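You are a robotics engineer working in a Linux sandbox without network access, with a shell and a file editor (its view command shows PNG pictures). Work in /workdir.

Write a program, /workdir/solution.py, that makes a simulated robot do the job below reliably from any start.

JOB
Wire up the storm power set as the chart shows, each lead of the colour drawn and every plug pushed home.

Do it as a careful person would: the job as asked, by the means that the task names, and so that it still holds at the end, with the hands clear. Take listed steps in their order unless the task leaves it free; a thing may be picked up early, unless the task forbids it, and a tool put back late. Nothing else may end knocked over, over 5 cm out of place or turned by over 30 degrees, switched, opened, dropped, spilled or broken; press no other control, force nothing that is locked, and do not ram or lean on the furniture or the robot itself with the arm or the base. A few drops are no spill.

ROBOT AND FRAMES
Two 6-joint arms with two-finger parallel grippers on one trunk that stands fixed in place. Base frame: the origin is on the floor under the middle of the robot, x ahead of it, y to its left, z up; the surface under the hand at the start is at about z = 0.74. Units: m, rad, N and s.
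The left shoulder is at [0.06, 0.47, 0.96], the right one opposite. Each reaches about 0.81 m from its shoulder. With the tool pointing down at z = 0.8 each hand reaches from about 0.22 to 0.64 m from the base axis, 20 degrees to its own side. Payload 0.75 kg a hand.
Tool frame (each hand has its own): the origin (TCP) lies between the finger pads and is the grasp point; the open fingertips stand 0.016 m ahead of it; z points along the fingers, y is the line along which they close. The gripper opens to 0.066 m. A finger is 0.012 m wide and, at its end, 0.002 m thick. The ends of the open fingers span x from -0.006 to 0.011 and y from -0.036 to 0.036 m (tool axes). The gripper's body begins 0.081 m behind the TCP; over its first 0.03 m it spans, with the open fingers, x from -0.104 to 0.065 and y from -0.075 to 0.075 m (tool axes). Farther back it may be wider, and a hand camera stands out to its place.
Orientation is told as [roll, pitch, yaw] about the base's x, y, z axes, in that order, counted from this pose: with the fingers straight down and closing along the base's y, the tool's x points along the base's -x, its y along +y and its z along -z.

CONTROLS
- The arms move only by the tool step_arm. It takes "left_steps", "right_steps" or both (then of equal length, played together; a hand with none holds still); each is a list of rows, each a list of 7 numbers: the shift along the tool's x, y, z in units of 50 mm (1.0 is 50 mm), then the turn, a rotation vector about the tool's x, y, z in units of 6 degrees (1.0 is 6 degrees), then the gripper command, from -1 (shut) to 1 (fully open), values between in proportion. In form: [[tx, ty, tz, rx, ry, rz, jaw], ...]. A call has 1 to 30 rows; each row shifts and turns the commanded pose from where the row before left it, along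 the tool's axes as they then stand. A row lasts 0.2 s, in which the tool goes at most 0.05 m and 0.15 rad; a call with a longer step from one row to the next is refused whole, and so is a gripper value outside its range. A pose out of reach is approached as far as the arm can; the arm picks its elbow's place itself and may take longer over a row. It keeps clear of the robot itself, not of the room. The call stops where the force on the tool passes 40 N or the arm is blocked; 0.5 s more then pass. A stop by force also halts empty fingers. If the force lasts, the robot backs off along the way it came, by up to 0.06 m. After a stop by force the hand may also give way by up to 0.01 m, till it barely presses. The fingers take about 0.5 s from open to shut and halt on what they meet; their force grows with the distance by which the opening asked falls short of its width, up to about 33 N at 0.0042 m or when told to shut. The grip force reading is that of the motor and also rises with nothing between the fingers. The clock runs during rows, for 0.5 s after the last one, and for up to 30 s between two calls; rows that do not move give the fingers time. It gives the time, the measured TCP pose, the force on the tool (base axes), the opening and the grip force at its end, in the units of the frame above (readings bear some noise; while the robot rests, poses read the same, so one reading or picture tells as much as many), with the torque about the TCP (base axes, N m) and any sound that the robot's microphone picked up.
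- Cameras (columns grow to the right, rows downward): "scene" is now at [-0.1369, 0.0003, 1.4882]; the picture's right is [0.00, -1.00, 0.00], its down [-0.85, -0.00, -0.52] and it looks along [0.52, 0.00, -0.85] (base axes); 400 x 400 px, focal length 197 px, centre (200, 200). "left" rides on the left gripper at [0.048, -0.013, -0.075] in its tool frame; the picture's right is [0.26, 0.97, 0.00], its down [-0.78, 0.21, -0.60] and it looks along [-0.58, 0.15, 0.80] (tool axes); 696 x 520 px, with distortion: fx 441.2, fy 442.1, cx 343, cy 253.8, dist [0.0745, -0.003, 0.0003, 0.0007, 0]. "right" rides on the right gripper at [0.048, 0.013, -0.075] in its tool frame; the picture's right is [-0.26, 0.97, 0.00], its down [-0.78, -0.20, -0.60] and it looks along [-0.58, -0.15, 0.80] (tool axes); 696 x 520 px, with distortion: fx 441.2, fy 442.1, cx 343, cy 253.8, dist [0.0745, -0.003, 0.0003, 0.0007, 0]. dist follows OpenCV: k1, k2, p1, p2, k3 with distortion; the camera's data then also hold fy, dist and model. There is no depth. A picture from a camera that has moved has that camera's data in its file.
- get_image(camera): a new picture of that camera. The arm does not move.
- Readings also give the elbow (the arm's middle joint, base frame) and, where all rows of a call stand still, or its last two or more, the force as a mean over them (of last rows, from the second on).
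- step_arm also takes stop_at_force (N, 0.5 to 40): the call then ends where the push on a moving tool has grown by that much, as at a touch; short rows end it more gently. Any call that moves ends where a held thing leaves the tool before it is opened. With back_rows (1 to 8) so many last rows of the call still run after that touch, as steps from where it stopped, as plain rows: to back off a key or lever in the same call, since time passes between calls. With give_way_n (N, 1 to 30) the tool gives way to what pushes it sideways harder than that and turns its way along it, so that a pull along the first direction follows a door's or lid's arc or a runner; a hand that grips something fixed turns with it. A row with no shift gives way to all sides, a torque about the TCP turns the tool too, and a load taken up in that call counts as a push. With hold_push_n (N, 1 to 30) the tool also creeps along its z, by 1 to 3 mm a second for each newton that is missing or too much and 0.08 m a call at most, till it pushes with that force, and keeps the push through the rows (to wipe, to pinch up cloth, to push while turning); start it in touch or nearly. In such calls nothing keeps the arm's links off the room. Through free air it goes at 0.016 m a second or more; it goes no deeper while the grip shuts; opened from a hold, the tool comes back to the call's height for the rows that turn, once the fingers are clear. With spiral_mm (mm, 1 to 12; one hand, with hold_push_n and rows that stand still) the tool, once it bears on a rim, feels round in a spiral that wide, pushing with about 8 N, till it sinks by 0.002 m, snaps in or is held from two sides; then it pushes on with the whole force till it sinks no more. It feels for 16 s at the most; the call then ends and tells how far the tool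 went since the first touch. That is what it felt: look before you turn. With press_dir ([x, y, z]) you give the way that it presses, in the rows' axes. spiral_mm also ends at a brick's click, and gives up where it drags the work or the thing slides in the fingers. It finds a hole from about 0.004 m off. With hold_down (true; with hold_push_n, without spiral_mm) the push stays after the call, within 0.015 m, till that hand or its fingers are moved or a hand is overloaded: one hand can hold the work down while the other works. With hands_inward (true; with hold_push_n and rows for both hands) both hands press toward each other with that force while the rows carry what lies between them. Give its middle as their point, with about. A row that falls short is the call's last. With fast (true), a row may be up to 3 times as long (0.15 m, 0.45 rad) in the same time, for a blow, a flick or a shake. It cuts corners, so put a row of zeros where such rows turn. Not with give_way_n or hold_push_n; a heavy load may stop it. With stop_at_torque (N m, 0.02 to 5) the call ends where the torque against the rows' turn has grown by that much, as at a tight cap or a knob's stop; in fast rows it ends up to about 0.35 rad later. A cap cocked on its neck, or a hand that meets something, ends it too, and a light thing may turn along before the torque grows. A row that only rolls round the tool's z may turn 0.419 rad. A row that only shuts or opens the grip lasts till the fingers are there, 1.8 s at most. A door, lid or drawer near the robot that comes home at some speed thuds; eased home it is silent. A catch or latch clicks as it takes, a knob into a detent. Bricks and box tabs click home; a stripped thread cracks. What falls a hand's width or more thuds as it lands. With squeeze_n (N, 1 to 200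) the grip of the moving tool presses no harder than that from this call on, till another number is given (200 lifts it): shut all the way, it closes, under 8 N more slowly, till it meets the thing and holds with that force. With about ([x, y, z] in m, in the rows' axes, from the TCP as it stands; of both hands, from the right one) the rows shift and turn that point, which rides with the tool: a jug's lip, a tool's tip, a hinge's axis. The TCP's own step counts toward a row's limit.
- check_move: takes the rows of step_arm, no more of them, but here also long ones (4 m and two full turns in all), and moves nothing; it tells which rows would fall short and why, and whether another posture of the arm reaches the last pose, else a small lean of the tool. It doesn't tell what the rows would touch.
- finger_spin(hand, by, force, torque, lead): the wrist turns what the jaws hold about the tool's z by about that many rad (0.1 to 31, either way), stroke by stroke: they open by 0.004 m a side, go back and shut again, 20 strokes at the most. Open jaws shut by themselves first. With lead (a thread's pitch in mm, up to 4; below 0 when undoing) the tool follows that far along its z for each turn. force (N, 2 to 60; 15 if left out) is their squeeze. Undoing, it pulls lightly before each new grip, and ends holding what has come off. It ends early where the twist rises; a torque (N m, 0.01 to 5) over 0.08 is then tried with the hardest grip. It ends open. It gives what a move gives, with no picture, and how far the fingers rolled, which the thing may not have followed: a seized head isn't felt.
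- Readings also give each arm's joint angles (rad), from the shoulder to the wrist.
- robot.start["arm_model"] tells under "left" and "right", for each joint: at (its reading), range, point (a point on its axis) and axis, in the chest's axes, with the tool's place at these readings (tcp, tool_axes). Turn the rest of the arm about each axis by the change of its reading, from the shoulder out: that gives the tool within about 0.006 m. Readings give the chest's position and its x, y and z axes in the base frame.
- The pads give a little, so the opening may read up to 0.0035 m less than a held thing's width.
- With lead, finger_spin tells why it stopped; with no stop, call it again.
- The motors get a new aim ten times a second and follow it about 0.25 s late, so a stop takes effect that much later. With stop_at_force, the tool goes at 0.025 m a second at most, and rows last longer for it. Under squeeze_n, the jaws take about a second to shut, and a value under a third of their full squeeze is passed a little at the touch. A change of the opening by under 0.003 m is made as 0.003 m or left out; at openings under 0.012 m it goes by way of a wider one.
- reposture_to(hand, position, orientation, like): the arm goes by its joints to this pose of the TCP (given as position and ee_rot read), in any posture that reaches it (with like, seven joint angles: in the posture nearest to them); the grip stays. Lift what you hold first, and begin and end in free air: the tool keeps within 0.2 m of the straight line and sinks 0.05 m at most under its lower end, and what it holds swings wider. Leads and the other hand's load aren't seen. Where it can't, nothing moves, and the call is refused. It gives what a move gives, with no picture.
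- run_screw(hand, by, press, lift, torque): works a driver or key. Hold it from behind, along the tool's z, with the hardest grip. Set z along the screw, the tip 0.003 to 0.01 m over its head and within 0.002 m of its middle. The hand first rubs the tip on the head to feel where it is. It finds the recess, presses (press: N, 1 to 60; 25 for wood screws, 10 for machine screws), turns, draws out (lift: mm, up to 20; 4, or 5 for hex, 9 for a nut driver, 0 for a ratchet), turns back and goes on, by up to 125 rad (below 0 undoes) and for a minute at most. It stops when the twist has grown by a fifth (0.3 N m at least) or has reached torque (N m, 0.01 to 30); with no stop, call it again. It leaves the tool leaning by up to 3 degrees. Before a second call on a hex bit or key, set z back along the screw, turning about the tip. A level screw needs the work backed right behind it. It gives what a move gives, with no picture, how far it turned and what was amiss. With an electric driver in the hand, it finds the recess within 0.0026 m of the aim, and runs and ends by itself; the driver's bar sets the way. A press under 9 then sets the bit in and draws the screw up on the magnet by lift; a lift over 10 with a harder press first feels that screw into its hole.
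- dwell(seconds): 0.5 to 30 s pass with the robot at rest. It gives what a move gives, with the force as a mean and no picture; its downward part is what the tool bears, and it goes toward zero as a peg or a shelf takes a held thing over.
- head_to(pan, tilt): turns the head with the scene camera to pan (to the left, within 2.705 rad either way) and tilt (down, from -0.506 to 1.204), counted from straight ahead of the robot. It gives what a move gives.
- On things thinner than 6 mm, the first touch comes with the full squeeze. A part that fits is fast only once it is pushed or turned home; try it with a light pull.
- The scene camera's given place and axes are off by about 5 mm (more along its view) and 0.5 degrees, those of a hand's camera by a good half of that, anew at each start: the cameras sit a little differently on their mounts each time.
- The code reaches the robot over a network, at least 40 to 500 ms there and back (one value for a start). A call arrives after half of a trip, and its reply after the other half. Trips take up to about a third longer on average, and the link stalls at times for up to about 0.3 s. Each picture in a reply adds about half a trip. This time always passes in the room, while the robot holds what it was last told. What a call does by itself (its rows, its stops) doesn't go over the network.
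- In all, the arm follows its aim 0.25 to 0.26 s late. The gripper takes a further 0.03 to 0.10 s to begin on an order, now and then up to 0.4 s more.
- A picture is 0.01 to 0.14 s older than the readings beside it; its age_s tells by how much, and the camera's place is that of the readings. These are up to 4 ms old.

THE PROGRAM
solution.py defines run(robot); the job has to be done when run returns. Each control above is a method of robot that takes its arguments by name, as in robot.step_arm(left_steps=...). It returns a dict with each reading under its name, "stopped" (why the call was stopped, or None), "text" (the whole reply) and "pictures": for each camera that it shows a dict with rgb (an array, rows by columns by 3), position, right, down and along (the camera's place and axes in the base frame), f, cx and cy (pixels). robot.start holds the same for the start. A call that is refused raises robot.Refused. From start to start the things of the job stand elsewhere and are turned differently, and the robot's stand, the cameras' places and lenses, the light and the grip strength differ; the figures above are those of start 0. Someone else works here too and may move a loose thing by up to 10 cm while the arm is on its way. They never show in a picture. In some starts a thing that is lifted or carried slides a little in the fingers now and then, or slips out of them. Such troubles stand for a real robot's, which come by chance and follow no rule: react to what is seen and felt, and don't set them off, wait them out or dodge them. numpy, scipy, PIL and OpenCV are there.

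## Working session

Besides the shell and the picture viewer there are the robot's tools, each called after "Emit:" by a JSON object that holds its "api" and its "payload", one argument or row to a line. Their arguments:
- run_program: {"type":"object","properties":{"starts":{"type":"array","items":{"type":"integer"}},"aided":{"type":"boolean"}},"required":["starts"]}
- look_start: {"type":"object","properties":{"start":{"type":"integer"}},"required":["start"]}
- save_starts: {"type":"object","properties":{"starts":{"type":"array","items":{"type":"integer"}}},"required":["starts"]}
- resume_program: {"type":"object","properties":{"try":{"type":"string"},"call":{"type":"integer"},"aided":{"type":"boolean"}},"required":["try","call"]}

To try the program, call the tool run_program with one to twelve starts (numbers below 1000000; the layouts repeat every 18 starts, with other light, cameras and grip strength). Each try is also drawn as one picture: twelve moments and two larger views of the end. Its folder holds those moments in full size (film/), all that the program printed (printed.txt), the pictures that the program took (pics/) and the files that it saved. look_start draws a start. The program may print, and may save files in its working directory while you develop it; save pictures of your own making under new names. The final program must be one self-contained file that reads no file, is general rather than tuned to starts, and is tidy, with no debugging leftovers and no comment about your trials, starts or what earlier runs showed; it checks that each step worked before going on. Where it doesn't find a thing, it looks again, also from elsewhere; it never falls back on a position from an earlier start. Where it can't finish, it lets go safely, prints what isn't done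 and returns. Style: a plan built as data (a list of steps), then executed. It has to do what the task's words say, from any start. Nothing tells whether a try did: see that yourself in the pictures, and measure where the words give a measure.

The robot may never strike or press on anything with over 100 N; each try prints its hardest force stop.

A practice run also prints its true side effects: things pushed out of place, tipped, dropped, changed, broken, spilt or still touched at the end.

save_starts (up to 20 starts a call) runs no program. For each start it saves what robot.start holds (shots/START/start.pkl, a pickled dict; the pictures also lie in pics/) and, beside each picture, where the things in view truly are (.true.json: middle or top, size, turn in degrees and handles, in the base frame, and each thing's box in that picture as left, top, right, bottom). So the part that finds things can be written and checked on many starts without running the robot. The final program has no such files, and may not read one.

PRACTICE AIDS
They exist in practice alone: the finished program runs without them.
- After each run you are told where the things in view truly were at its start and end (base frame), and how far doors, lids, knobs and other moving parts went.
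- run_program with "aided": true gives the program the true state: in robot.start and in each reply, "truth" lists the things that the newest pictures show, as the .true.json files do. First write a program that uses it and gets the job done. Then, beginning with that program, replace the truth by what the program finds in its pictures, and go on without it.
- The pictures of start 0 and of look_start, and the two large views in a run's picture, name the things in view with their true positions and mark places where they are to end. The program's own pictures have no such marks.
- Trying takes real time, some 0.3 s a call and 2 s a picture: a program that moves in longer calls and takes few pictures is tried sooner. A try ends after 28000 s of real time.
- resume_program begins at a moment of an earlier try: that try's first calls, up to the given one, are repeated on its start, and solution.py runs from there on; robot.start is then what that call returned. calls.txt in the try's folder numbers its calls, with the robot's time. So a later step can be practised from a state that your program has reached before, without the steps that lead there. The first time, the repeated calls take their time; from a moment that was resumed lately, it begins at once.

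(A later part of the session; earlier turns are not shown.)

```bash
cd /workdir; cat src/g_grasp.py src/h_fetch.py
```

```text
# ---------------------------------------------------------------- choosing a grasp

# The hand's tilt toward the pin, its lean sideways and its turn from the pin's heading.
Grasp = namedtuple("Grasp", "hand tilt lean turn")
TILTS = (0.35, 0.43, 0.27, 0.5, 0.2, 0.57, 0.12, 0.64)
HOVER = pose([0, 0, -0.08])
RELAY_COST = {"banana": 2.0, "barrel": 2.0, "usb": 3.0}


def grip_pose(tilt, lean=0.0, turn=0.0, width=2 * HALF_HEIGHT):
    """Pose of the tool in the axes of a lying plug, with the fingertips just over the table."""
    T = tool_pose(BODY_MIDDLE - [0.001, 0, 0], tilt, turn, lean)
    tips = grid([-0.006, 0.006], [-width / 2, width / 2], [0.016]).reshape(-1, 3) @ T[:3, :3].T
    return T @ pose([0, 0, (HALF_HEIGHT - 0.0005 + tips[:, 2].min()) / -T[2, 2]])


def opening_for(kind):
    return 2 * KINDS[kind].half_width + 0.016


def cheapest(*options):
    return min(options, key=lambda option: option[0])


class Planner(Cell):
    """Which hand is to hold a plug in which way. Options are rated by a cost; inf if impossible."""

    def strain(self, hand, poses, width, but=None):
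        """Cost of the tool's poses near the limits of the arm and near the devices."""
        cost = 0.0
        for T in poses:
            q = self.joints(hand, T)
            if q is None:
                return np.inf
            cost = max(cost, 2 * max(0.6 - q[2], 0) + 3 * max(0.3 - q[4], 0))
        room = min(self.clearance(T, width, but) for T in poses)
        return cost + 100 * max(0.009 - room, 0) if room > 0.003 else np.inf

    def grasp_cost(self, grasp, T, kind):
        tool = lying_flat(T) @ grip_pose(*grasp[1:])
        askew = 2 * abs(grasp.lean) + 4 * grasp.lean ** 2 + 2.5 * abs(np.sin(grasp.turn))
        return askew + self.strain(grasp.hand, [tool, tool @ HOVER], opening_for(kind))

    def best_roll(self, hand, held, name):
        """Cost and roll about the pin with which a plug, held so in the tool's axes, best goes in."""
        kind, best = SOCKETS[name].kind, (np.inf, 0.0)
        for roll in (0,) if kind == "usb" else (0, 0.15, -0.15, 0.3, -0.3, 0.45, -0.45, 0.6, -0.6):
            if 1.5 * abs(roll) < best[0]:
                poses = [self.cal.socket(name) @ pose(place, turned(roll)) @ inverse(held)
                         for place in ([0, 0, 0], [-0.055, 0, 0], [-0.065, 0, 0.04])]
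                cost = 1.5 * abs(roll) + self.strain(hand, poses, 2 * KINDS[kind].half_width + 0.008, name)
                best = cheapest(best, (cost, roll))
        return best

    def holds(self, name):
        """The hands and tilts with which the socket can be served, with their costs."""
        options = [(2 * abs(tilt - TILTS[0]) + self.best_roll(hand, inverse(grip_pose(tilt)), name)[0], hand, tilt)
                   for hand in self.hands.values() for tilt in TILTS]
        return sorted((option for option in options if option[0] < np.inf), key=lambda option: option[0])

    def best_lean(self, hand, tilt, turn, T, kind, limit=np.inf):
        """Cost and grasp, with the lean and the slight turn that suit a plug lying at T best."""
        best = limit, None
        for skew in (0, 0.3, -0.3):
            for lean in (0, 0.1, -0.1, 0.2, -0.2, 0.3, -0.3, 0.45, -0.45):
                if 2 * abs(lean) + 4 * lean ** 2 + 2.5 * abs(np.sin(skew)) < best[0]:
                    grasp = Grasp(hand, tilt, lean, turn + skew)
                    best = cheapest(best, (self.grasp_cost(grasp, T, kind), grasp))
        return best if best[1] else (np.inf, None)

    def direct_grasp(self, T, kind, holds, limit=np.inf):
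        """Cost and grasp for a plug lying at T that serves to plug it in."""
        best = np.inf, None
        for cost, hand, tilt in holds:
            more, grasp = self.best_lean(hand, tilt, 0.0, T, kind, min(best[0], limit) - cost)
            best = cheapest(best, (cost + more, grasp))
        return best

    def best_place(self, grasp, kind, places, limit=np.inf, leans=(0, 0.2, -0.2)):
        """Cost, pose and grasp for laying a plug, held by the grasp, at one of the rated places."""
        best = limit, None, None
        for cost, T in places:
            for lean in leans:
                if cost + 2 * abs(lean) + 4 * lean ** 2 < best[0]:
                    held = Grasp(grasp.hand, grasp.tilt, lean, np.pi * round(grasp.turn / np.pi))
                    best = cheapest(best, (cost + self.grasp_cost(held, T, kind), T, held))
        return best if best[2] else (np.inf, None, None)

    def relay_grasp(self, T, kind, places):
        """Cost and grasp for a plug lying at T that serves to lay it down at one of the places."""
        best = np.inf, None
        for turn in (0, np.pi):
            for tilt in (0.2, 0.0, 0.4, -0.2, 0.6):
                for hand in self.hands.values():
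                    cost, grasp = self.best_lean(hand, tilt, turn, T, kind, best[0])
                    if grasp:
                        cost += 0.3 * abs(tilt - 0.2) + 0.1 * turn
                        best = cheapest(best, (cost + self.best_place(grasp, kind, places, best[0] - cost)[0], grasp))
        return best


# ---------------------------------------------------------------- finding, picking up and laying down

class Finder(Planner):
    """Keeps track of the loose plugs, and of the places where taking one has failed."""

    def __init__(self, robot):
        super().__init__(robot)
        self.loose, self.last_seen = [], {}
        self.failures, self.at_work = [], np.zeros(3)

    def open_ends(self, lead):
        return [name for name in lead.ends if name not in self.plugged]

    def span(self, lead, point):
        """How far the point is from the lead's end that is plugged in."""
        return max([norm(point - self.cal.socket(end)[:3, 3]) for end in lead.ends if end in self.plugged], default=0)

    def socket_for(self, lead, kind, wish):
        """The lead's open socket that takes this kind of plug; the wished one if that does."""
        names = [name for name in self.open_ends(lead) if SOCKETS[name].kind == kind]
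        return names[0] if names and wish not in names else wish

    def owner(self, plug):
        """The lead of the plug's colour; of two, the one on whose side it lies, and rather an unfinished one."""
        y = self.in_row(middle(plug))[1]
        return max((lead for lead in LEADS if lead.colour == plug.colour),
                   key=lambda lead: y * lead.side + 0.24 * bool(self.open_ends(lead)))

    def failures_at(self, plug):
        return sum(norm(point - middle(plug)) < 0.02 for point in self.failures)

    def merit(self, plug):
        return plug.score - 0.07 * self.failures_at(plug)

    def plugs_of(self, lead):
        own = [plug for plug in self.loose if self.owner(plug) == lead and self.span(lead, middle(plug)) < LEAD_SPAN + 0.1]
        return sorted(own, key=self.merit, reverse=True)[:len(self.open_ends(lead))]

    def remember(self, plugs):
        """Add the plugs to the known ones, keeping the better of two sightings of the same."""
        for plug in plugs:
            same = [p for p in self.loose if p.colour == plug.colour and norm(middle(p) - middle(plug)) < 0.02]
            if all(p.score < plug.score for p in same):
                self.forget(plug.colour, middle(plug), 0.02)
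                self.loose.append(plug)
            if plug.score > 0.75:
                self.last_seen[self.owner(plug)] = middle(plug)

    def forget(self, colour, centre, reach):
        self.loose = [p for p in self.loose if p.colour != colour or norm(middle(p) - centre) > reach]

    def overview(self, hand, y, colours, turn=0.0):
        """Look down on the table near y along the row, and note the plugs of these colours."""
        for x, height in ((-0.27, 0.19), (-0.22, 0.19), (-0.17, 0.17), (-0.2, 0.13)):
            goal = self.cal.row() @ tool_pose([x, y, height - SOCKET_HEIGHT], -0.05, turn)
            if self.joints(hand, goal) is not None and self.clearance(goal, hand.FULL) > 0.02:
                hand.opening = hand.FULL
                self.travel(self.use(hand.name), goal)
                view = self.look(hand)
                self.sight_sockets(view, set(SOCKETS) - self.plugged, 0.015)
                for colour in colours:
                    found = find_plugs(view, colour, self.table_grid())
                    note("found", colour=colour, plugs=[tuple(p) for p in found])  #D
                    self.remember(found)
                return

    def survey(self, name):
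        hand = self.hands[name]
        for y in (-0.06, 0.11, 0.28, 0.45):
            self.overview(hand, y * hand.side, KINDS_OF)

    def search(self, lead):
        """Look for a loose plug of the lead, from near its last known place outward."""
        last = self.in_row(self.last_seen.get(lead, self.cal.socket(lead.ends[1])[:3, 3]))[1]
        for turn in (0, 0.7, -0.7):
            for away in (0, 0.15, -0.15, 0.3, -0.3):
                y = np.clip(last + away, -0.5, 0.5)
                self.overview(self.hands["left" if y + self.cal.row()[1, 3] > 0 else "right"], y, [lead.colour], turn)
                say("search", lead.ends, turn, away, ["%.2f" % self.merit(p) for p in self.plugs_of(lead)])  #D
                if any(self.merit(plug) > (0.62 if turn == 0 else 0.5) for plug in self.plugs_of(lead)):
                    return
        if not self.plugs_of(lead):
            raise Trouble(f"no loose {lead.colour} plug in sight")

    def cover(self, lead, plug):
        """How far the plug lies inside the bow that the lead makes once it is plugged in."""
        x, y, _ = self.in_row(middle(plug))
        a, b = (SOCKETS[name].y for name in lead.ends)
        return np.clip(1.2 - np.hypot(x / (0.29 - 0.45 * abs(a - b)), (2 * y - a - b) / (abs(a - b) + 0.06)), 0, 0.4)

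    def lead_order(self):
        """The order in which the finished leads come to lie least on the plugs of the others."""
        plugs = {lead: self.plugs_of(lead) for lead in LEADS}
        covers = {(a, b): sum(self.cover(a, plug) for plug in plugs[b]) for a, b in permutations(LEADS, 2)}
        return min(permutations(LEADS), key=lambda order: sum(covers[pair] for pair in combinations(order, 2)))


class Fetcher(Finder):
    """Gets a loose plug into a hand, or back onto the table."""

    def choose(self, lead):
        """The lead's plug to go on with, and its socket. The outer socket is served first and, unless that
        is much harder, with the plug nearer the devices, so that the lead doesn't cross itself."""
        if not any(self.merit(plug) > 0.6 for plug in self.plugs_of(lead)):
            self.search(lead)
        plugs, names = self.plugs_of(lead), self.open_ends(lead)[::-1]
        plugs = [plug for plug in plugs if plug.score > plugs[0].score - 0.2]
        plugs.sort(key=lambda plug: (plug.kind != "usb", -self.in_row(middle(plug))[0]))
        holds = {name: self.holds(name) for name in names}

        def rated(order):
            pairs = [(plug, self.socket_for(lead, plug.kind, name)) for plug, name in zip(plugs, order)]
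            return [(min(self.direct_grasp(plug.T, SOCKETS[name].kind, holds[name], 4)[0], 4), plug, name)
                    for plug, name in pairs]

        straight, crossed = rated(names), rated(names[::-1])
        pairs = crossed[::-1] if sum(o[0] for o in crossed) + 1.5 < sum(o[0] for o in straight) else straight
        say("choose", [("%.2f %.1f" % (p.score, c), p.kind, (self.in_row(middle(p))[:2] * 1e3).round(), n) for c, p, n in pairs])  #D
        plug = min((option[1] for option in pairs), key=self.failures_at)
        return plug, self.socket_for(lead, plug.kind, names[0])

    def places_for(self, lead, plug, name=None):
        """Free places for laying the plug down, with their costs, the best first. If a socket is named,
        places from which the plug can be taken for that one, even if its lead swings it aside."""
        others = np.reshape([middle(p) for p in self.loose if norm(middle(p) - middle(plug)) > 0.012], (-1, 3))
        options = []
        for place in grid([-0.11, -0.15, -0.19], np.arange(-0.44, 0.45, 0.04), [HALF_HEIGHT - SOCKET_HEIGHT]).reshape(-1, 3):
            point = carry(self.cal.row(), place)
            if self.span(lead, point) < LEAD_SPAN and place[1] * lead.side >= 0.05 * abs(lead.side):
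                cost = 60 * max(0.06 - norm(others - point, axis=1).min(initial=1), 0) + 4 * norm(point - middle(plug))
                options += [(cost + 0.5 * abs(turn), lying_at(point, heading(plug.T) + turn))
                            for turn in (0, 0.5, -0.5, 1, -1, 1.7, -1.7, 2.5, -2.5)]
        options.sort(key=lambda option: option[0])
        if name is None:
            return options[:200]
        holds = self.holds(name)
        grasps = {hand: Grasp(hand, tilt, 0, 0) for cost, hand, tilt in holds[::-1] if cost < holds[0][0] + 1.5}.values()
        swings = [np.eye(4)] + [pose([0.025, 0, 0], turned(yaw=yaw)) for yaw in (0.6, -0.6)]
        rated, best = [], np.inf
        for cost, T in options:
            for weight, swing in zip((2, 0.4, 0.4), swings):
                if cost < best + 1.2:
                    cost += weight * min([self.grasp_cost(grasp, T @ swing, plug.kind) for grasp in grasps] + [3])
            if cost < best + 1.2:
                best = min(best, cost)
                rated.append((cost, T))
        return sorted(((cost - best, T) for cost, T in rated), key=lambda option: option[0])[:40]

    def grasp_for(self, lead, plug, name):
        """A grasp that serves to plug the plug in, or, if that is too awkward, to lay it down better."""
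        holds = self.holds(name)
        if not holds:
            raise Trouble(f"no hand reaches {name}")
        cost, grasp = self.direct_grasp(plug.T, plug.kind, holds)
        detour = holds[0][0] + RELAY_COST[plug.kind]
        if cost > detour:
            more, relay = self.relay_grasp(plug.T, plug.kind, self.places_for(lead, plug, name))
            say("direct %.2f relay %.2f" % (cost, detour + more))  #D
            grasp = relay if detour + more < cost else grasp
        if grasp is None:
            raise Trouble(f"the {plug.colour} plug lies out of reach")
        return grasp

    def close_in(self, lead, plug, name, felt):
        """Bring a hand over the plug and measure it from there. Gives the grasp, the plug, its socket and the picture."""
        grasp = None
        for _ in range(5):
            plug = plug._replace(kind=SOCKETS[name].kind)
            self.at_work = middle(plug)
            grasp = grasp or self.grasp_for(lead, plug, name)
            hand = self.use(grasp.hand.name)
            hand.opening = hand.FULL
            self.travel(hand, lying_flat(plug.T) @ grip_pose(*grasp[1:]) @ HOVER)
            view = self.look(hand)
            found = find_plugs(view, plug.colour, self.table_grid(middle(plug), 0.1), [plug])
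            note("found", colour=plug.colour, plugs=[tuple(p) for p in found], wanted=tuple(plug))  #D
            self.forget(plug.colour, middle(plug), 0.03)
            self.remember(found)
            found = [p for p in found if self.owner(p) == lead]
            if not found:
                raise Trouble(f"the {plug.colour} plug isn't where it was")
            seen = min(found, key=lambda p: norm(middle(p) - middle(plug)) - 0.1 * p.score)
            moved, turn = norm(middle(seen) - middle(plug)), abs(wrap(heading(seen.T) - heading(plug.T)))
            socket = name if felt and moved < 0.03 else self.socket_for(lead, seen.kind, name)
            say("near", hand.name, np.round(grasp[1:], 2), seen.kind, "%.2f moved %.0f turn %.2f" % (seen.score, moved * 1e3, turn), self.in_row(middle(seen)) * 1e3, np.degrees(heading(seen.T)).round())  #D
            if socket == name and moved < 0.015 and turn < 0.25 and self.grasp_cost(grasp, seen.T, plug.kind) < np.inf:
                return grasp, seen._replace(kind=plug.kind), name, view
            grasp, plug, name = None, seen, socket
        raise Trouble(f"the {plug.colour} plug doesn't keep its place")

    def on_table(self, T):
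        """The pose of a plug that lies flat at the place of T."""
        return shifted(lying_flat(T), [0, 0, self.cal.table() + HALF_HEIGHT - carry(T, BODY_MIDDLE)[2]])

    def lower(self, hand, goal, opening=None):
        """Come down on a pose along the fingers. The first stages teach the joints' lag; after them,
        just above a plug's height, the fingers may be set to an opening."""
        for back, learn in ((0.036, 0.8), (0.025, 0.6), (0.017, 0.5)):
            self.shift(hand, goal @ pose([0, 0, -back]), learn)
        if opening:
            hand.grip(opening)
        self.shift(hand, goal, 0)
        say("  lower", gap(self.tool(hand), goal)[:3] * 1e3, hand.force)  #D

    def landing(self, grasp, plug, taken):
        """How far along a crowded plug the fingers best come down; after failures there, the next best."""
        options = [(crowding(taken, plug, along, 0.005) + 2 * crowding(taken, plug, along, 0) + 1500 * abs(along), along)
                   for along in np.arange(-3, 4) * 0.008
                   if along == 0 or self.grasp_cost(grasp, plug.T @ pose([along, 0, 0]), plug.kind) < np.inf]
        say("  landings", [(round(a * 1e3), round(c)) for c, a in options])  #D
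        return sorted(options)[self.failures_at(plug) // 2 % len(options)][1]

    def work_in(self, grasp, plug, goal, along):
        """Get the fingers round a crowded plug. They come down shut, so that no lead gets between them, part
        just over the plug, go down close beside it and comb along it to their place."""
        hand = grasp.hand
        width = 2 * KINDS[plug.kind].half_width + 0.012 * abs(np.sin(grasp.turn))
        start = shifted(goal, along * lying_flat(plug.T)[:3, 0])
        hand.grip(0.002)
        self.lower(hand, start, width + 0.004)
        on_top = self.tool(hand)[2, 3] > start[2, 3] + 0.008
        if on_top or along:
            hand.grip(width + (0.013 if on_top else 0.0075))
            for T in [start] * int(on_top) + [goal] * bool(along):
                self.shift(hand, T, 0)

    def drag(self, grasp, plug, taken):
        """Pull whatever the fingers have closed on to the plug's freer side, so that it comes to lie anew."""
        free = -1 if np.sum(taken * AROUND[..., 1] * (norm(AROUND, axis=-1) < 0.03)) > 0 else 1
        for side, lean in product((free, -free), (0.3, -0.3, 0)):
            T, askew = self.on_table(plug.T) @ pose([-0.01, 0.025 * side, 0]), grasp._replace(lean=grasp.lean + lean)
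            if self.grasp_cost(askew, T, plug.kind) < np.inf:
                self.remember([plug._replace(T=T)])
                self.at_work = carry(T, BODY_MIDDLE)
                return self.shift(grasp.hand, shifted(T @ grip_pose(*askew[1:]), [0, 0, 0.003]), 0)
        self.remember([plug])

    def pick(self, grasp, plug, view):
        """Grip the lying plug and lift it, from under a lead if one lies on its front. Its width in the
        fingers tells its kind."""
        hand, taken = grasp.hand, clutter(view, plug)
        goal = self.on_table(plug.T) @ grip_pose(*grasp[1:])
        crowded = crowding(taken, plug, 0, 0.012) + crowding(taken, plug, 0.016, 0.005) > 15 or self.failures_at(plug) > 0
        along = self.landing(grasp, plug, taken) if crowded else 0
        say("  crowded", crowded, along, crowding(taken, plug, 0, 0.012), crowding(taken, plug, 0.016, 0.005))  #D
        if crowded:
            self.work_in(grasp, plug, goal, along)
        else:
            hand.grip(opening_for(plug.kind))
            self.lower(hand, goal)
        say("down", gap(self.tool(hand), goal) * 1e3, hand.force)  #D
        hand.grip(hand.LIGHT, squeeze_n=10)
        say("gentle %.1f" % (hand.width * 1e3), hand.reply[hand.name + "_finger_force"])  #D
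        if hand.width > 2 * KINDS[plug.kind].half_width + 0.0005:
            self.shift(hand, goal @ pose([0, 0, -0.006]), 0)
            say("lifted %.1f" % (hand.width * 1e3))  #D
        if hand.width < 0.0175:
            hand.grip(hand.TIGHT, squeeze_n=200)
        kinds = [kind for kind in KINDS_OF[plug.colour] if -0.0027 < hand.width - 2 * KINDS[kind].half_width < 0.0003]
        say("width %.1f" % (hand.width * 1e3), kinds, hand.reply[hand.name + "_finger_force"])  #D
        self.forget(plug.colour, middle(plug), 0.015)
        if not kinds:
            self.look(hand)  #D
            if hand.holds_plug():
                self.drag(grasp, plug, taken)
            raise Trouble(f"the fingers didn't close on the {plug.colour} plug alone")
        hand.grasp = grasp._replace(turn=np.pi * round(grasp.turn / np.pi))
        hand.held = plug._replace(kind=kinds[0], T=inverse(grip_pose(grasp.tilt, 0, hand.grasp.turn)))
        drawn = shifted(goal, [0, 0, 0.005] - 0.025 * lying_flat(plug.T)[:3, 0])
        if along <= 0 and crowding(taken, plug, along + 0.018, 0.003) > 15 and self.strain(hand, [drawn, drawn @ HOVER], hand.width) < np.inf:
            say("  draw back")  #D
            goal = drawn
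            self.shift(hand, goal, 0)
        self.shift(hand, goal @ HOVER)
        self.check_grip(hand)

    @staticmethod
    def check_grip(hand):
        if not hand.holds_plug():
            raise Trouble(f"the {hand.held.colour} plug slipped out of the fingers")

    def lay_down(self, hand, lead, name=None, tip=0.0):
        """Lay the held plug on the table: if a socket is named, so that it can be taken for that one.
        With tip, the hand leans so far that the plug rolls onto its next face."""
        plug, T = hand.held._replace(T=self.tool(hand) @ hand.held.T, score=0.8), None
        for wish, leans in ((name, [tip] if tip else (0, 0.2, -0.2)), (None, (0, 0.2, -0.2, 0.4, -0.4))):
            if T is None:
                _, T, grasp = self.best_place(hand.grasp, plug.kind, self.places_for(lead, plug, wish), leans=leans)
        if T is None:
            raise Trouble(f"no place to lay the {lead.colour} plug down")
        say("lay down", self.in_row(carry(T, BODY_MIDDLE)) * 1e3, np.degrees(heading(T)).round(), grasp[1:])  #D
        goal, plug = T @ grip_pose(*grasp[1:]), plug._replace(T=T)
        self.travel(hand, goal @ HOVER)
        self.check_grip(hand)
        self.lower(hand, shifted(goal, [0, 0, 0.001]))
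        self.let_go(hand)
        self.remember([plug])
        return plug

    def let_go(self, hand):
        """Open a little and draw the fingers back."""
        hand.grasp = hand.held = None
        hand.grip(max(hand.opening, hand.width + 0.013, 0.025))
        self.withdraw(hand)

    def withdraw(self, hand):
        """Move the tool back along its fingers or else upward, as far as the arm allows."""
        now = self.tool(hand)
        for goal in (now @ HOVER, shifted(now, [0, 0, 0.07]), shifted(now, [0.02, 0, 0.05]), now @ pose([0, 0, -0.04])):
            if self.joints(hand, goal) is not None:
                return self.shift(hand, goal)
```

```bash
cd /workdir; cat src/i_insert.py src/j_review.py src/z_plan.py
```

```text
# ---------------------------------------------------------------- plugging in

PATIENCE = 4000
HELD = [0.003, 0.003, 0.003, 0.02, 0.08, 0.02]

# The tip's way to the hole: depth, share of the miss that is learnt, whether to look; then the aims of the tries.
APPROACH = [(-0.042, 0.8, False), (-0.029, 0.6, True), (-0.017, 0.5, True), (-0.01, 0.4, False), (-0.004, 0.4, False)]
ASIDES = 0.001 * np.array([(0, 0.5), (0, 1.7), (0, -0.7), (-1.3, 0.5), (1.3, 0.5), (0, 0.5)])

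# The pushes that take a plug home: force, and how far the hand bears to the left and upward meanwhile.
PUSHES = [(10, 0, 0), (15, 0, 0), (19, 0, 0), (23, 0, 0), (26, 0, 0), (29, 0, 0), (26, 0, -0.0015),
          (26, 0, 0.0015), (26, 0.002, 0), (26, -0.002, 0), (32, 0, 0)]

# How a plug was brought to its socket: the grasp, the plug in the tool's axes, its roll and the socket as then seen.
Seat = namedtuple("Seat", "grasp held roll socket")


def tip_of(plug):
    return carry(plug.T, [KINDS[plug.kind].pin_length, 0, 0])


def fit_near(view, plug, starts):
    """The best fit of a held plug from several starting shifts; none is good whose top isn't bare."""
    steps, windows = (any_steps, (2, 1.5, 1, 0.7, 0.4)) if plug.colour == "white" else (colour_steps, (3, 2, 1.2, 0.7, 0.4))
    fits = [fit_plug(view, plug._replace(T=plug.T @ nudge(start)), HELD, windows, steps) for start in starts]
    fits = [fit._replace(score=fit.score * np.interp(bare_share(view, fit), (0, 0.8, 0.95), (0, 0.7, 1))) for fit in fits]
    return max(fits, key=lambda fit: fit.score)


class Wirer(Fetcher):
    """Puts held plugs into their sockets."""

    def __init__(self, robot):
        super().__init__(robot)
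        self.seats, self.lead, self.wary = {}, None, True

    def see_held(self, hand):
        """Measure how the plug sits in the fingers; it must not have slid far, nor have a lead caught on it.
        Gives the picture, with the plug and fingers masked."""
        view = self.look(hand)
        view.free[:] = 1
        guess = hand.held._replace(T=view.tool @ hand.held.T)
        fit = fit_near(view, guess, grid([-0.002, 0.002], [0], [-0.002, 0, 0.002], [0], [0], [0]).reshape(-1, 6))
        if fit.score < 0.65:
            starts = grid([-0.007, 0, 0.007], [0], [-0.004, 0, 0.004], [0], [-0.2, 0, 0.2], [0]).reshape(-1, 6)
            fit = max(fit, fit_near(view, guess, starts), key=lambda fit: fit.score)
        d = inverse(guess.T) @ fit.T  #D
        say("  held %.2f" % fit.score, (carry(d, [KINDS[fit.kind].pin_length, 0, 0]) - [KINDS[fit.kind].pin_length, 0, 0]) * 1e3, np.degrees(rotvec(d[:3, :3])), "w %.1f" % (hand.width * 1e3))  #D
        note("held", held=tuple(fit._replace(T=inverse(view.tool) @ fit.T)), guess=tuple(hand.held))  #D
        if fit.score < 0.58 and self.wary:
            raise Trouble(f"the {fit.colour} plug doesn't sit well in the fingers")
        if fit.score > 0.45:
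            fit = fit._replace(T=inverse(view.tool) @ fit.T)
            along = fit.T[:3, 0] * [1, 0, 1] / norm(fit.T[[0, 2], 0])
            across = np.array([0, np.sign(fit.T[1, 1]), 0])
            R = np.column_stack([along, across, cross(along, across)])
            hand.held = fit._replace(T=pose(tip_of(fit) - KINDS[fit.kind].pin_length * along, R))
        for finger in fingers(FINGER, hand.width):
            view.hide(carry(view.tool, finger + [0, hand.held.T[1, 3], 0]), 3)
        for part in PARTS[hand.held[:2]]:
            view.hide(carry(view.tool @ hand.held.T, part), 4)
        return view

    def see_socket(self, view, name, guess):
        """The socket's pose, with its place as this picture shows it, where it does."""
        fit = fit_socket(view, SOCKETS[name], guess, [0.003] * 3 + [0.01] * 2)
        if fit: say("  socket %.2f" % fit[2], gap(fit[0], guess)[:3] * 1e3, np.sqrt(np.diag(fit[1])[:3]) * 1e3)  #D
        return pose(fit[0][:3, 3], guess[:3, :3]) if fit and fit[2] > 0.8 else guess

    def tool_at(self, hand, socket, depth):
        """Tool pose at which the held plug's tip is that deep in the socket."""
        return socket @ pose([depth - KINDS[hand.held.kind].pin_length, 0, 0]) @ inverse(hand.held.T)

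    def tip_in(self, hand, socket):
        return carry(inverse(socket) @ self.tool(hand), tip_of(hand.held))

    def line_up(self, hand, name, roll, aside, stages):
        """Bring the tip before the hole in ever shorter steps that all go forward, since such steps
        stop most exactly. Gives the socket's pose, set aside by that much and rolled as the plug is."""
        socket, offset = self.cal.socket(name), pose([0, *aside], turned(roll))
        for depth, learn, look in stages:
            self.shift(hand, self.tool_at(hand, socket @ offset, depth), learn)
            self.check_grip(hand)
            if norm(self.tip_in(hand, socket @ offset)[1:]) > (0.016 if learn > 0.5 else 0.009):
                say("  at", depth * 1e3, self.tip_in(hand, socket) * 1e3, hand.force)  #D
                raise Trouble(f"the {hand.held.colour} plug is held back on its way to {name}")
            if look:
                socket = self.see_socket(self.see_held(hand), name, socket)
            say("  at", depth * 1e3, self.tip_in(hand, socket) * 1e3, hand.force)  #D
        if self.clearance(self.tool_at(hand, socket @ offset, KINDS[hand.held.kind].pin_length), hand.width, name) < 0:
            raise Trouble(f"the {hand.held.colour} plug has shifted too far in the fingers")
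        note("lined", name=name, socket=socket, held=tuple(hand.held), roll=roll, aside=aside, tip=self.tip_in(hand, socket))  #D
        return socket @ offset

    def push(self, hand, socket, depth, force):
        """Aim the tip at that depth and push along the hole with that force besides. Gives the depth reached."""
        q = self.cal.joints(hand.name, self.tool_at(hand, socket, depth))
        hand.press(q, force * socket[:3, 0], self.tool(hand)[:3, :3] @ tip_of(hand.held))
        say("  push", force, self.tip_in(hand, socket) * 1e3, np.degrees(rotvec((inverse(socket) @ self.tool(hand) @ hand.held.T)[:3, :3])), hand.force, hand.snapped)  #D
        note("push", depth=depth, force=force, tip=self.tip_in(hand, socket), f=hand.force)  #D
        return self.tip_in(hand, socket)[0]

    def feel_in(self, hand, socket):
        """Ease the tip into the hole as far as the catch, so lightly that a miss doesn't turn the plug in the fingers."""
        catch, depth, force = min(KINDS[hand.held.kind].pin_length - 0.0055, 0.008), self.tip_in(hand, socket)[0], 2
        while depth < catch and force < np.interp(depth, (0.001, 0.003), (9, 18)):
            last, depth = depth, self.push(hand, socket, max(depth + (0.0015 if depth < 0.003 else 0.004), 0), force)
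            force += 3 * (depth < last + 0.001)
        return depth >= catch

    def push_home(self, hand, socket):
        """Push the plug along the hole as it lies in it, ever harder, until it snaps in or the fingers slide on it."""
        length, tip = KINDS[hand.held.kind].pin_length, self.tip_in(hand, socket)
        socket, depth = socket @ pose(tip * [0, 0.7, 0.7]), max(tip[0], length - 0.005)
        with suppress(Trouble):
            for force, *aside in PUSHES:
                if not hand.snapped and depth < length + 0.006:
                    depth = self.push(hand, socket @ pose([0, *aside]), depth + 0.001, force)
        if not hand.snapped: self.look(hand); note("pushed", socket=socket, held=tuple(hand.held), snapped=hand.snapped)  #D

    def pull_back(self, hand, socket):
        """Draw the held plug out of the socket; the pop that this may give means no harm."""
        pops = hand.pops
        for _ in range(2):
            if self.tip_in(hand, socket)[0] > -0.015:
                self.shift(hand, self.tool_at(hand, socket, -0.028), 0)
        hand.pops = pops

    def leave(self, hand, name, socket):
        """Take the push off a plug that is home, and let go of it."""
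        self.plugged.add(name)
        home = self.tool_at(hand, socket, KINDS[hand.held.kind].pin_length)
        hand.grasp = hand.held = None
        hand.ease(self.cal.joints(hand.name, home))
        self.let_go(hand)
        say("  in", name)  #D

    def insert(self, hand, name, roll, stages=APPROACH):
        """Plug in the plug that is held before the socket; on a miss aim a little aside. If it jams twice, give up this grasp."""
        jams = 0
        for aside in ASIDES:
            socket, hand.snapped, stages = self.line_up(hand, name, roll, aside, stages), False, APPROACH[2:]
            self.seats[name] = Seat(hand.grasp, hand.held, roll, socket)
            say("  enter", self.tip_in(hand, socket) * 1e3, aside)  #D
            if self.feel_in(hand, socket):
                self.push_home(hand, socket)
                jams += 1
            if hand.snapped:
                return self.leave(hand, name, socket)
            say("  MISSED", name)  #D
            self.pull_back(hand, socket)
            if jams == 2:
                break
        raise Trouble(f"the plug doesn't go into {name}")

    def plug_in(self, lead, plug, name):
        """Put the plug into its socket, if need be by way of a better place on the table. It comes down
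        well before the socket, clear of the leads beside that."""
        for relays in range(4):
            say("=====", name)  #D
            grasp, plug, name, view = self.close_in(lead, plug, name, felt=relays > 0)
            hand = grasp.hand
            self.pick(grasp, plug, view)
            name = self.socket_for(lead, hand.held.kind, name)
            on_side = hand.held.kind != SOCKETS[name].kind
            if hand.grasp.turn == 0 and grasp.tilt > 0.1 and not on_side:
                self.see_held(hand)
                cost, roll = self.best_roll(hand, hand.held.T, name)
                say("  for", name, "cost %.2f roll %.2f" % (cost, roll))  #D
                if cost < 2.5:
                    before = self.tool_at(hand, self.cal.socket(name) @ pose(R=turned(roll)), -0.055)
                    self.travel(hand, shifted(before, [0, 0, 0.04]))
                    return self.insert(hand, name, roll)
            plug = self.lay_down(hand, lead, name, tip=on_side * 0.75 * (-1) ** relays)
        raise Trouble(f"no grasp of the {lead.colour} plug serves for {name}")

    def set_aside(self, hand):
        """Lay a plug that is still in the hand on the table, backing away from the sockets first."""
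        if hand.held is not None:
            self.last_seen[self.lead] = carry(self.tool(hand), middle(hand.held))
            if hand.holds_plug():
                depth = self.in_row(carry(self.tool(hand), tip_of(hand.held)))[0]
                if depth > -0.03:
                    self.shift(hand, shifted(self.tool(hand), -(depth + 0.04) * self.cal.row()[:3, 0]), 0)
                self.lay_down(hand, self.lead)

    def recover(self):
        """After a mishap: get both hands empty and into free air."""
        for hand in self.hands.values():
            for _ in range(2):
                with suppress(Trouble):
                    self.set_aside(hand)
            with suppress(Trouble):
                if hand.opening <= hand.LIGHT or self.tool(hand)[2, 3] < self.cal.table() + 0.07:
                    self.let_go(hand)
            with suppress(Trouble):
                if hand.adrift:
                    self.park(hand)

    def connect(self, lead):
        """Plug in the open ends of the lead, trying anew after each mishap."""
        self.lead, mishaps = lead, 0
        while self.open_ends(lead):
            if max(hand.reply["clock"] for hand in self.hands.values()) > PATIENCE:
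                raise Trouble("this is taking too long")
            plug, name = self.choose(lead)
            self.wary = mishaps % 4 < 3
            try:
                self.plug_in(lead, plug, name)
            except Trouble:
                say("TROUBLE", __import__("sys").exc_info()[1])  #D
                self.failures.append(self.at_work)
                mishaps += 1
                if mishaps == 8:
                    raise
                self.recover()


# ---------------------------------------------------------------- checking the work

# What a look at a socket shows: how far its plug stands out, and how much that speaks against its being home.
Finding = namedtuple("Finding", "out doubt")
SEATED = [0.003, 0.0015, 0.0004, 0.3, 0.02, 0.08]


class Checker(Wirer):
    """Makes sure that the plugs are still home, since handling one lead may pull at another."""

    def __init__(self, robot):
        super().__init__(robot)
        self.grips_at_review, self.pressed = 0, set()

    def examine(self, view, name):
        """The finding for a socket in the picture; None if it is empty."""
        socket, guess, free = SOCKETS[name], self.cal.socket(name), view.free
        if spot_socket(view, socket, guess, 0.005)[1] > 0.89:
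            return None
        for part in PARTS[socket.colour, socket.kind][:2]:
            view.hide(carry(guess, part), 6)
        rings = fit_socket(view, socket, guess, [0.001, 0.003, 0.003, 0.01, 0.01])
        home = pose(rings[0][:3, 3], guess[:3, :3]) if rings and rings[2] > 0.75 else guess
        view.free = free
        view.hide(carry(home, ring(0, 0.0125)), 1)
        starts = grid([0, -0.005, -0.01], [0], [0], [0], [0], [0, 0.2, -0.2]).reshape(-1, 6)
        fit = max((fit_plug(view, Plug(socket.colour, socket.kind, home @ nudge(start), 0), SEATED, (2, 1.5, 1, 0.7))
                   for start in starts), key=lambda fit: fit.score)
        view.free, off = free, inverse(home) @ fit.T
        say("  examine", name, "%.2f x %.1f yaw %.0f" % (fit.score, off[0, 3] * 1e3, np.degrees(heading(off))))  #D
        if fit.score < 0.35:
            return Finding(0.0, 1.5)
        return Finding(max(-off[0, 3] - 0.001, 0), max(-off[0, 3] / 0.003, abs(heading(off)) / 0.18))

    def inspect(self):
        """Findings for all sockets that a plug has been brought to."""
        findings = dict.fromkeys(self.seats, Finding(0.0, 1.0))
        for y in (-0.385, -0.215, -0.06, 0.06, 0.215, 0.385):
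            hand = self.hands["left" if y > 0 else "right"]
            names, goal = [name for name in self.seats if abs(SOCKETS[name].y - y) < 0.05], self.viewpoint(hand, y, 0.19, 0.9)
            if names and goal is not None:
                self.use(hand.name).opening = hand.FULL
                self.travel(hand, goal)
                view = self.look(hand)
                note("inspect")  #D
                findings.update({name: self.examine(view, name) for name in names})
        return findings

    def press_again(self, name, out, amiss):
        """Grip the plug in the socket as it was held, and push it. If it looks amiss and yet doesn't
        snap, plug it in anew. Gives whether it snapped at the push."""
        grasp, held, roll, socket = self.seats[name]
        hand, goal = self.use(grasp.hand.name), socket @ pose([-out, 0, 0]) @ inverse(held.T)
        say("===== again", name, out, amiss)  #D
        self.lead, hand.opening = LEAD_OF[name], opening_for(held.kind)
        self.travel(hand, goal @ HOVER)
        self.lower(hand, goal)
        hand.grip(hand.LIGHT, squeeze_n=10)
        hand.grip(hand.TIGHT, squeeze_n=200)
        say("width %.1f" % (hand.width * 1e3))  #D
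        self.plugged.discard(name)
        hand.grasp, hand.held, hand.snapped = grasp, held, False
        self.check_grip(hand)
        self.push_home(hand, socket)
        snapped = hand.snapped
        if snapped or not amiss:
            self.leave(hand, name, socket)
        else:
            self.pull_back(hand, socket)
            self.insert(hand, name, roll, APPROACH[1:])
        self.pressed.add(name)
        return snapped

    def review(self):
        """If anything was handled since the last review, look at all the sockets. Plugs that look amiss
        are pressed again; so are the others, until each pop that was heard is accounted for."""
        hands = self.hands.values()
        if self.grips_at_review == sum(hand.grips for hand in hands):
            return
        findings = self.inspect()
        self.grips_at_review, pops = sum(hand.grips for hand in hands), sum(hand.pops for hand in hands)
        for hand in hands:
            hand.pops = 0
        for name in [name for name, finding in findings.items() if finding is None]:
            say("  EMPTY", name)  #D
            pops -= name in self.plugged
            self.plugged.discard(name)
            self.last_seen[LEAD_OF[name]] = self.seats.pop(name).socket[:3, 3]
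        for name in sorted(self.seats, key=lambda name: -findings[name].doubt):
            amiss = name not in self.plugged or findings[name].doubt > 1 and name not in self.pressed
            if amiss or pops > 0:
                try:
                    pops -= self.press_again(name, findings[name].out, amiss)
                except Trouble:
                    say("TROUBLE", __import__("sys").exc_info()[1])  #D
                    self.recover()

    def stand_clear(self):
        self.recover()
        for hand in self.hands.values():
            hand.opening = hand.FULL
            self.park(hand)


# ---------------------------------------------------------------- the plan

SETTING_UP = [("find_devices",), ("calibrate", "left"), ("survey", "left"), ("calibrate", "right"), ("survey", "right")]
ROUNDS = 5


def wiring(leads):
    """Later rounds only have work to do where the review finds a socket empty or a lead was left undone."""
    return ([("connect", lead) for lead in leads] + [("review",)]) * ROUNDS + [("stand_clear",)]


def attempt(worker, action, *arguments):
    """Carry out one step; if it fails, get the hands free. Gives whether it worked."""
    say("#####", action, arguments, max(h.reply["clock"] for h in worker.hands.values()))  #D
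    try:
        getattr(worker, action)(*arguments)
        return True
    except Exception as trouble:
        say("FAILED", trouble if isinstance(trouble, Trouble) else __import__("traceback").format_exc())  #D
        print(f"Step {action} failed: {trouble}")
        with suppress(Exception):
            worker.recover()
        return False


def run(robot):
    robot = Tap(robot)  #D
    worker = Checker(robot)
    if any(all(attempt(worker, *step) for step in SETTING_UP) for _ in range(2)):
        for step in wiring(worker.lead_order()):
            attempt(worker, *step)
    missing = [name for name in SOCKETS if name not in worker.plugged]
    print(f"Not done: no plug is home in {', '.join(missing)}." if missing else "All twelve plugs are home.")
    say("END", missing, max(h.reply["clock"] for h in worker.hands.values()))  #D
```

```bash
cd /workdir; cat dev/tap.py dev/lib.py dev/build.sh dev/sub.py; cat dev/lg.sh; cat dev/v1.py; python3 dev/sm.py 030
```

```text
import pickle as _pk, time as _tm
_N=[0]
def _put(o):
    with open('tap.pkl','ab') as f: _pk.dump(o,f)
def note(tag,**k):
    if 'view' in k: k['view']={a:b for a,b in vars(k['view']).items() if a not in('rgb','soft','free','table','likeness')}
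    _put(dict(tag=tag,n=_N[0],**k))
def say(*a):
    with open('log.txt','a') as f: print('[%d]'%_N[0],*a,file=f)
np.set_printoptions(precision=2,suppress=True,linewidth=200)
CAP=[1500]
class TimeUp(Exception): pass
class Tap:
    clock=0
    def __init__(s,r):
        s.r=r; s.start=r.start; s.Refused=r.Refused; s.truth=r.start.get('truth'); note('start',reply={k:v for k,v in r.start.items() if k!='pictures'})
    def __getattr__(s,m):
        def f(**k):
            if s.clock>CAP[0]: raise TimeUp()
            try: r=getattr(s.r,m)(**k)
            except s.Refused as e: say('REFUSED',m,e); raise
            s.clock=r.get('clock',s.clock); _N[0]+=1; s.truth=r.get('truth',s.truth)
            note('call',m=m,k=k,reply={a:b for a,b in r.items() if a!='pictures'},cpu=_tm.process_time()); return r
        return f
import pickle,time,glob,json,sys,os
os.environ['OPENBLAS_NUM_THREADS']='1'
for _f in ['/workdir/src/head.py']+sorted(glob.glob('/workdir/src/[a-y]_*.py')): exec(compile(open(_f).read(),_f,'exec'))
np.set_printoptions(precision=2,suppress=True,linewidth=170)
def start_of(n): return pickle.load(open(f'/workdir/shots/{n}/start.pkl','rb'))
def show(ims,cols=2,name='a',gamma=0.8):
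    ims=[np.ascontiguousarray((255*(np.clip(i,0,255)/255.)**gamma).astype('uint8')) for i in ims]
    while len(ims)%cols: ims.append(ims[0]*0)
    cv2.imwrite(f'/workdir/v/{name}.png',np.vstack([np.hstack(ims[j:j+cols]) for j in range(0,len(ims),cols)])[:,:,::-1])
def tap(run):
    out=[]
    with open(f'/workdir/runs/{run}/tap.pkl','rb') as f:
        while True:
            try: out.append(pickle.load(f))
            except Exception: break
    files=sorted([f for f in glob.glob(f'/workdir/runs/{run}/pics/*.png') if not os.path.basename(f).startswith('000')],key=lambda f:int(os.path.basename(f).split('_')[0]))
    F=dict(zip([e['n'] for e in out if e['tag']=='call' and e['m']=='get_image'],files))
    for e in out: e['file']=F.get(e['n'])
    return out
def getview(run,e):
    v=View.__new__(View); v.__dict__.update(e['view']); v.n=e['n']; v.likeness={}
    v.rgb=cv2.imread(e['file'])[:,:,::-1].astype('float32'); v.free=np.ones(v.rgb.shape[:2],'float32'); v.soft=cv2.GaussianBlur(v.rgb,(0,0),0.8)
    for f in fingers(FINGER,v.width): v.hide(carry(v.tool,f),3)
    return v
def cell(cal):
    c=Cell.__new__(Cell); c.cal=cal; c.greys={}; c.plugged=set(); return c
def getcal(T,upto=None):
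    e=[e for e in T if e['tag']=='look']; cal=Calibration({h:Chain(T[0]['reply'],h) for h in('left','right')},e[0]['row'])
    cal.x=[e for e in T if e['tag'] in('look','sockets') and (upto is None or e['n']<=upto)][-1]['x']; return cal
def replace(v,cal): v.tool=cal.tool(v.hand,v.q); v.T=cal.camera(v.hand,v.q,v.mount); return v
def draw(im,v,p,col=(0,255,255),k=1,o=(0,0)):
    P,n,_=outline(v,p.T,PARTS[p[:2]])
    for u in ((v.project(carry(p.T,P))-o+.5)*k-.5).round().astype(int):
        if 0<=u[0]<im.shape[1] and 0<=u[1]<im.shape[0]: im[u[1],u[0]]=col
def crop(v,p,size=160,span=0.035,text=''):
    u=v.project(middle(p)); r=span*441/norm(middle(p)-v.T[:3,3]); k=size/(2*r); o=u-r
    im=cv2.warpAffine(v.rgb,np.array([[k,0,(.5-o[0])*k-.5],[0,k,(.5-o[1])*k-.5]]),(size,size),flags=cv2.INTER_CUBIC); draw(im,v,p,k=k,o=o)
    im=im[::-1,::-1].copy(); cv2.putText(im,text,(1,11),0,.38,(255,255,0)); return im
def looks(run):
    T=tap(run); L={e['n']:e for e in T if e['tag']=='look'}; return T,L
def hcrop(v,p=None,size=(300,330),k=1.5,text='',extra=None):
    c=v.project(carry(v.tool,[-0.006,0,0.008])); o=c-np.array(size)/k/2
    im=cv2.warpAffine(v.rgb,np.array([[k,0,(.5-o[0])*k-.5],[0,k,(.5-o[1])*k-.5]]),size,flags=cv2.INTER_CUBIC)
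    if p is not None: draw(im,v,p,k=k,o=o)
    if extra is not None:
        for u in ((v.project(extra)-o+.5)*k-.5).round().astype(int):
            if 0<=u[0]<im.shape[1] and 0<=u[1]<im.shape[0]: im[u[1],u[0]]=(255,0,255)
    im=im[::-1,::-1].copy(); cv2.putText(im,text,(1,11),0,.42,(255,255,0)); return im
def plot(rows,W=1500,H=150,name='a'):
    out=[]
    for series in rows:
        im=np.full((H,W,3),255,'uint8'); lo=min(np.nanmin(s) for s in series); hi=max(np.nanmax(s) for s in series)+1e-9
        Y=lambda y:int(H-6-(y-lo)/(hi-lo)*(H-12)); st=10**np.floor(np.log10(hi-lo)); st=st if (hi-lo)/st>3 else st/2
        for g in np.arange(np.ceil(lo/st)*st,hi,st): cv2.line(im,(30,Y(g)),(W,Y(g)),(215,215,215)); cv2.putText(im,'%g'%round(g,6),(0,Y(g)+4),0,.35,(0,0,0))
        for s,c in zip(series,[(200,0,0),(0,0,200),(0,150,0),(0,0,0),(200,0,200),(0,160,160)]):
            P=np.array([[35+i*(W-40)/max(len(s)-1,1),Y(y)] for i,y in enumerate(s)]).astype('int32'); cv2.polylines(im,[P],False,c)
            for p in P: cv2.circle(im,tuple(map(int,p)),1,c,-1)
        im[-1]=0; out.append(im)
    cv2.imwrite(f'/workdir/v/{name}.png',np.vstack(out))
#!/bin/bash
# build.sh [experiment file]: development build; build.sh final: tidy build
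cd /workdir
if [ "$1" = final ]; then cat src/head.py src/[a-z]_*.py | grep -v '#D$' > solution.py
elif [ -n "$1" ]; then cat src/head.py dev/tap.py src/[a-z]_*.py $1 > solution.py
else cat src/head.py dev/tap.py src/[a-z]_*.py > solution.py; fi
python3 -m py_compile solution.py && python3 dev/names.py && wc -l solution.py
def sub(f,a,b):
    f='/workdir/src/'+f if '/' not in f else f
    s=open(f).read(); assert s.count(a)==1,(f,a,s.count(a)); open(f,'w').write(s.replace(a,b))
def between(f,a,b,new):
    f='/workdir/src/'+f if '/' not in f else f
    s=open(f).read(); assert s.count(a)==1,(f,a,s.count(a)); i=s.index(a); j=len(s) if b is None else s.index(b,i+1); open(f,'w').write(s[:i]+new+s[j:])
#!/bin/bash
awk -F'[][]' -v a=${3:-0} -v b=${4:-99999} '$2>=a && $2<=b' /workdir/runs/$1_start$2/log.txt | tr -s ' ' | cut -c1-${W:-140}
# v1.py run:n,n,.. run:n.. -> montage of looks with found plugs
from lib import *
ims=[]; k=float(os.environ.get('K',0.62))
for a in sys.argv[1:]:
    run,ns=a.split(':'); run=run.replace('s','_start') if 'start' not in run else run; T,L=looks(run)
    for n in map(int,ns.split(',')):
        n=max(m for m in L if m<=n); v=getview(run,L[n]); im=v.rgb.copy()
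        for e in T:
            if e['n']==n and e['tag']=='found':
                for p in e['plugs']: draw(im,v,Plug(*p))
                if 'wanted' in e: cv2.circle(im,tuple(map(int,v.project(middle(Plug(*e['wanted']))))),5,(255,0,255),-1)
        im=cv2.resize(im[::-1,::-1],None,fx=k,fy=k,interpolation=cv2.INTER_AREA); cv2.putText(im,'%s %d'%(run,n),(2,14),0,.5,(255,255,0)); ims.append(im)
show(ims,int(os.environ.get('C',3)))
== 120 
  SUN-@114 [solar -] [SUN-]
  SUN+@226 [solar +] [SUN+]
  LAMP@319 [LAMP] lay nogrip224 [lamp]
  BAT+@514 [battery +] gone293 s1 [BAT+]
  BAT-@638 [battery -] [BAT-]
  FAN@740 [fan] gone418 s1 [FAN]
  REVIEW@887 
  END [] 891.7
== 121 
  SUN-@110 lay [solar -] [SUN-]
  SUN+@268 [solar +] [SUN+]
  LAMP@374 [LAMP] nogrip227 s1 [lamp]
  BAT+@503 [battery +] gone292 s1 [BAT+]
  FAN@615 [fan] [FAN]
  BAT-@720 STOP391 STOP405 [battery -] [BAT-]
  REVIEW@912 
  END [] 916.2
== 122 
  SUN-@99 [solar -] [SUN-]
  SUN+@209 [solar +] [SUN+]
  LAMP@291 [LAMP] lay lay [lamp]
  BAT+@465 [battery +] [BAT+]
  FAN@553 [fan] [FAN]
  BAT-@644 [battery -] [BAT-]
  REVIEW@739 again(LAMP)475 POP495 [LAMP]
  REVIEW@842 
  END [] 845.6
== 123 
  SUN-@96 [solar -] [SUN-]
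  SUN+@190 [solar +] [SUN+]
  LAMP@278 [LAMP] lay [lamp]
  BAT+@426 [battery +] gone280 s1 [BAT+]
  BAT-@539 [battery -] [BAT-]
  FAN@636 [fan] [FAN]
  REVIEW@755 
  END [] 759.5
== 124  FAILED the left camera doesn't find the sockets12
  SUN-@128 STOP64 [solar -] STOP107 lay [SUN-]
  SUN+@379 [solar +] [SUN+]
  LAMP@466 [LAMP] lay nogrip300 miss334 miss344 NOGO345 lay [lamp]
  BAT+@734 lay [battery +] gone432 gone434 s1 [BAT+]
  FAN@886 [fan] [FAN]
  BAT-@986 [battery -] [BAT-]
  REVIEW@1109 
  END [] 1112.9
== 125 
  SUN-@106 lay [solar -] [SUN-]
  SUN+@269 [solar +] gone155 s1 [SUN+]
  LAMP@398 [LAMP] [lamp]
  BAT+@515 [battery +] [BAT+]
  BAT-@625 [battery -] [BAT-]
  FAN@729 [fan] gone399 s1 [FAN]
  REVIEW@884 
  END [] 888.8
== 126 
  SUN-@113 [solar -] gone76 gone79 s1 [SUN-]
  SUN+@237 [solar +] [SUN+]
  LAMP@323 lay [LAMP] [lamp]
  BAT+@450 miss276 [battery +] [BAT+]
  FAN@561 UNSOUND341 lay lay miss407 miss420 [fan] gone440 s2 nogrip459 s6 REACH478 s6 REACH494 s14 REACH533 s6 REACH549 s6 REACH565 REACH565
  BAT-@1083 [battery -] [BAT-]
  FAN@1214 s15 REACH687 s12 gone723 s12 s
  REVIEW@1506 
  END ['FAN'] 1506.1
== 127 
  SUN-@112 [solar -] gone76 s1 [SUN-]
  SUN+@227 [solar +] [SUN+]
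  LAMP@334 STOP189 [lamp] s1 lay miss274 [LAMP]
  BAT+@512 [battery +] [BAT+]
  BAT-@612 [battery -] [BAT-]
  FAN@702 [fan] gone444 s1 [FAN]
  REVIEW@842 
  END [] 845.7
== 130 
  SUN-@108 [solar -] [SUN-]
  SUN+@218 [solar +] [SUN+]
  LAMP@311 [LAMP] lay [lamp]
  BAT+@456 [battery +] gone289 s1 [BAT+]
  FAN@562 [fan] gone351 s1 [FAN]
  BAT-@677 miss411 miss420 miss429 miss438 miss447 miss456 NOGO457 lay [battery -] [BAT-]
  REVIEW@907 
  END [] 911.3
== 134 
  SUN-@98 [solar -] [SUN-]
  LAMP@200 [LAMP] [lamp]
  BAT+@299 miss194 miss212 NOGO213 lay [battery +] [BAT+]
  FAN@476 THUD299 STOP299 [fan] gone334 s1 SHIFTED358 lay [FAN]
  SUN+@664 lay [solar +] [SUN+]
  BAT-@802 gone492 [battery -] [BAT-]
  REVIEW@949 
  END [] 953.1
== 135 
  SUN-@127 [solar -] [SUN-]
  SUN+@245 [solar +] [SUN+]
  LAMP@351 lay [LAMP] lay [lamp]
  BAT+@549 [battery +] [BAT+]
  BAT-@664 UNSOUND341 lay [battery -] s1 [BAT-]
  FAN@828 [fan] [FAN]
  REVIEW@942 again(BAT+)490 POP505 [BAT+]
  REVIEW@1061 
  END [] 1065.3
== 137 
  SUN-@115 [solar -] lay [SUN-]
  SUN+@269 [solar +] [SUN+]
  LAMP@378 [LAMP] [lamp]
  BAT+@481 [battery +] lay [BAT+]
  FAN@627 [fan] [FAN]
  BAT-@736 [battery -] [BAT-]
  REVIEW@884 
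  END [] 889.0
```

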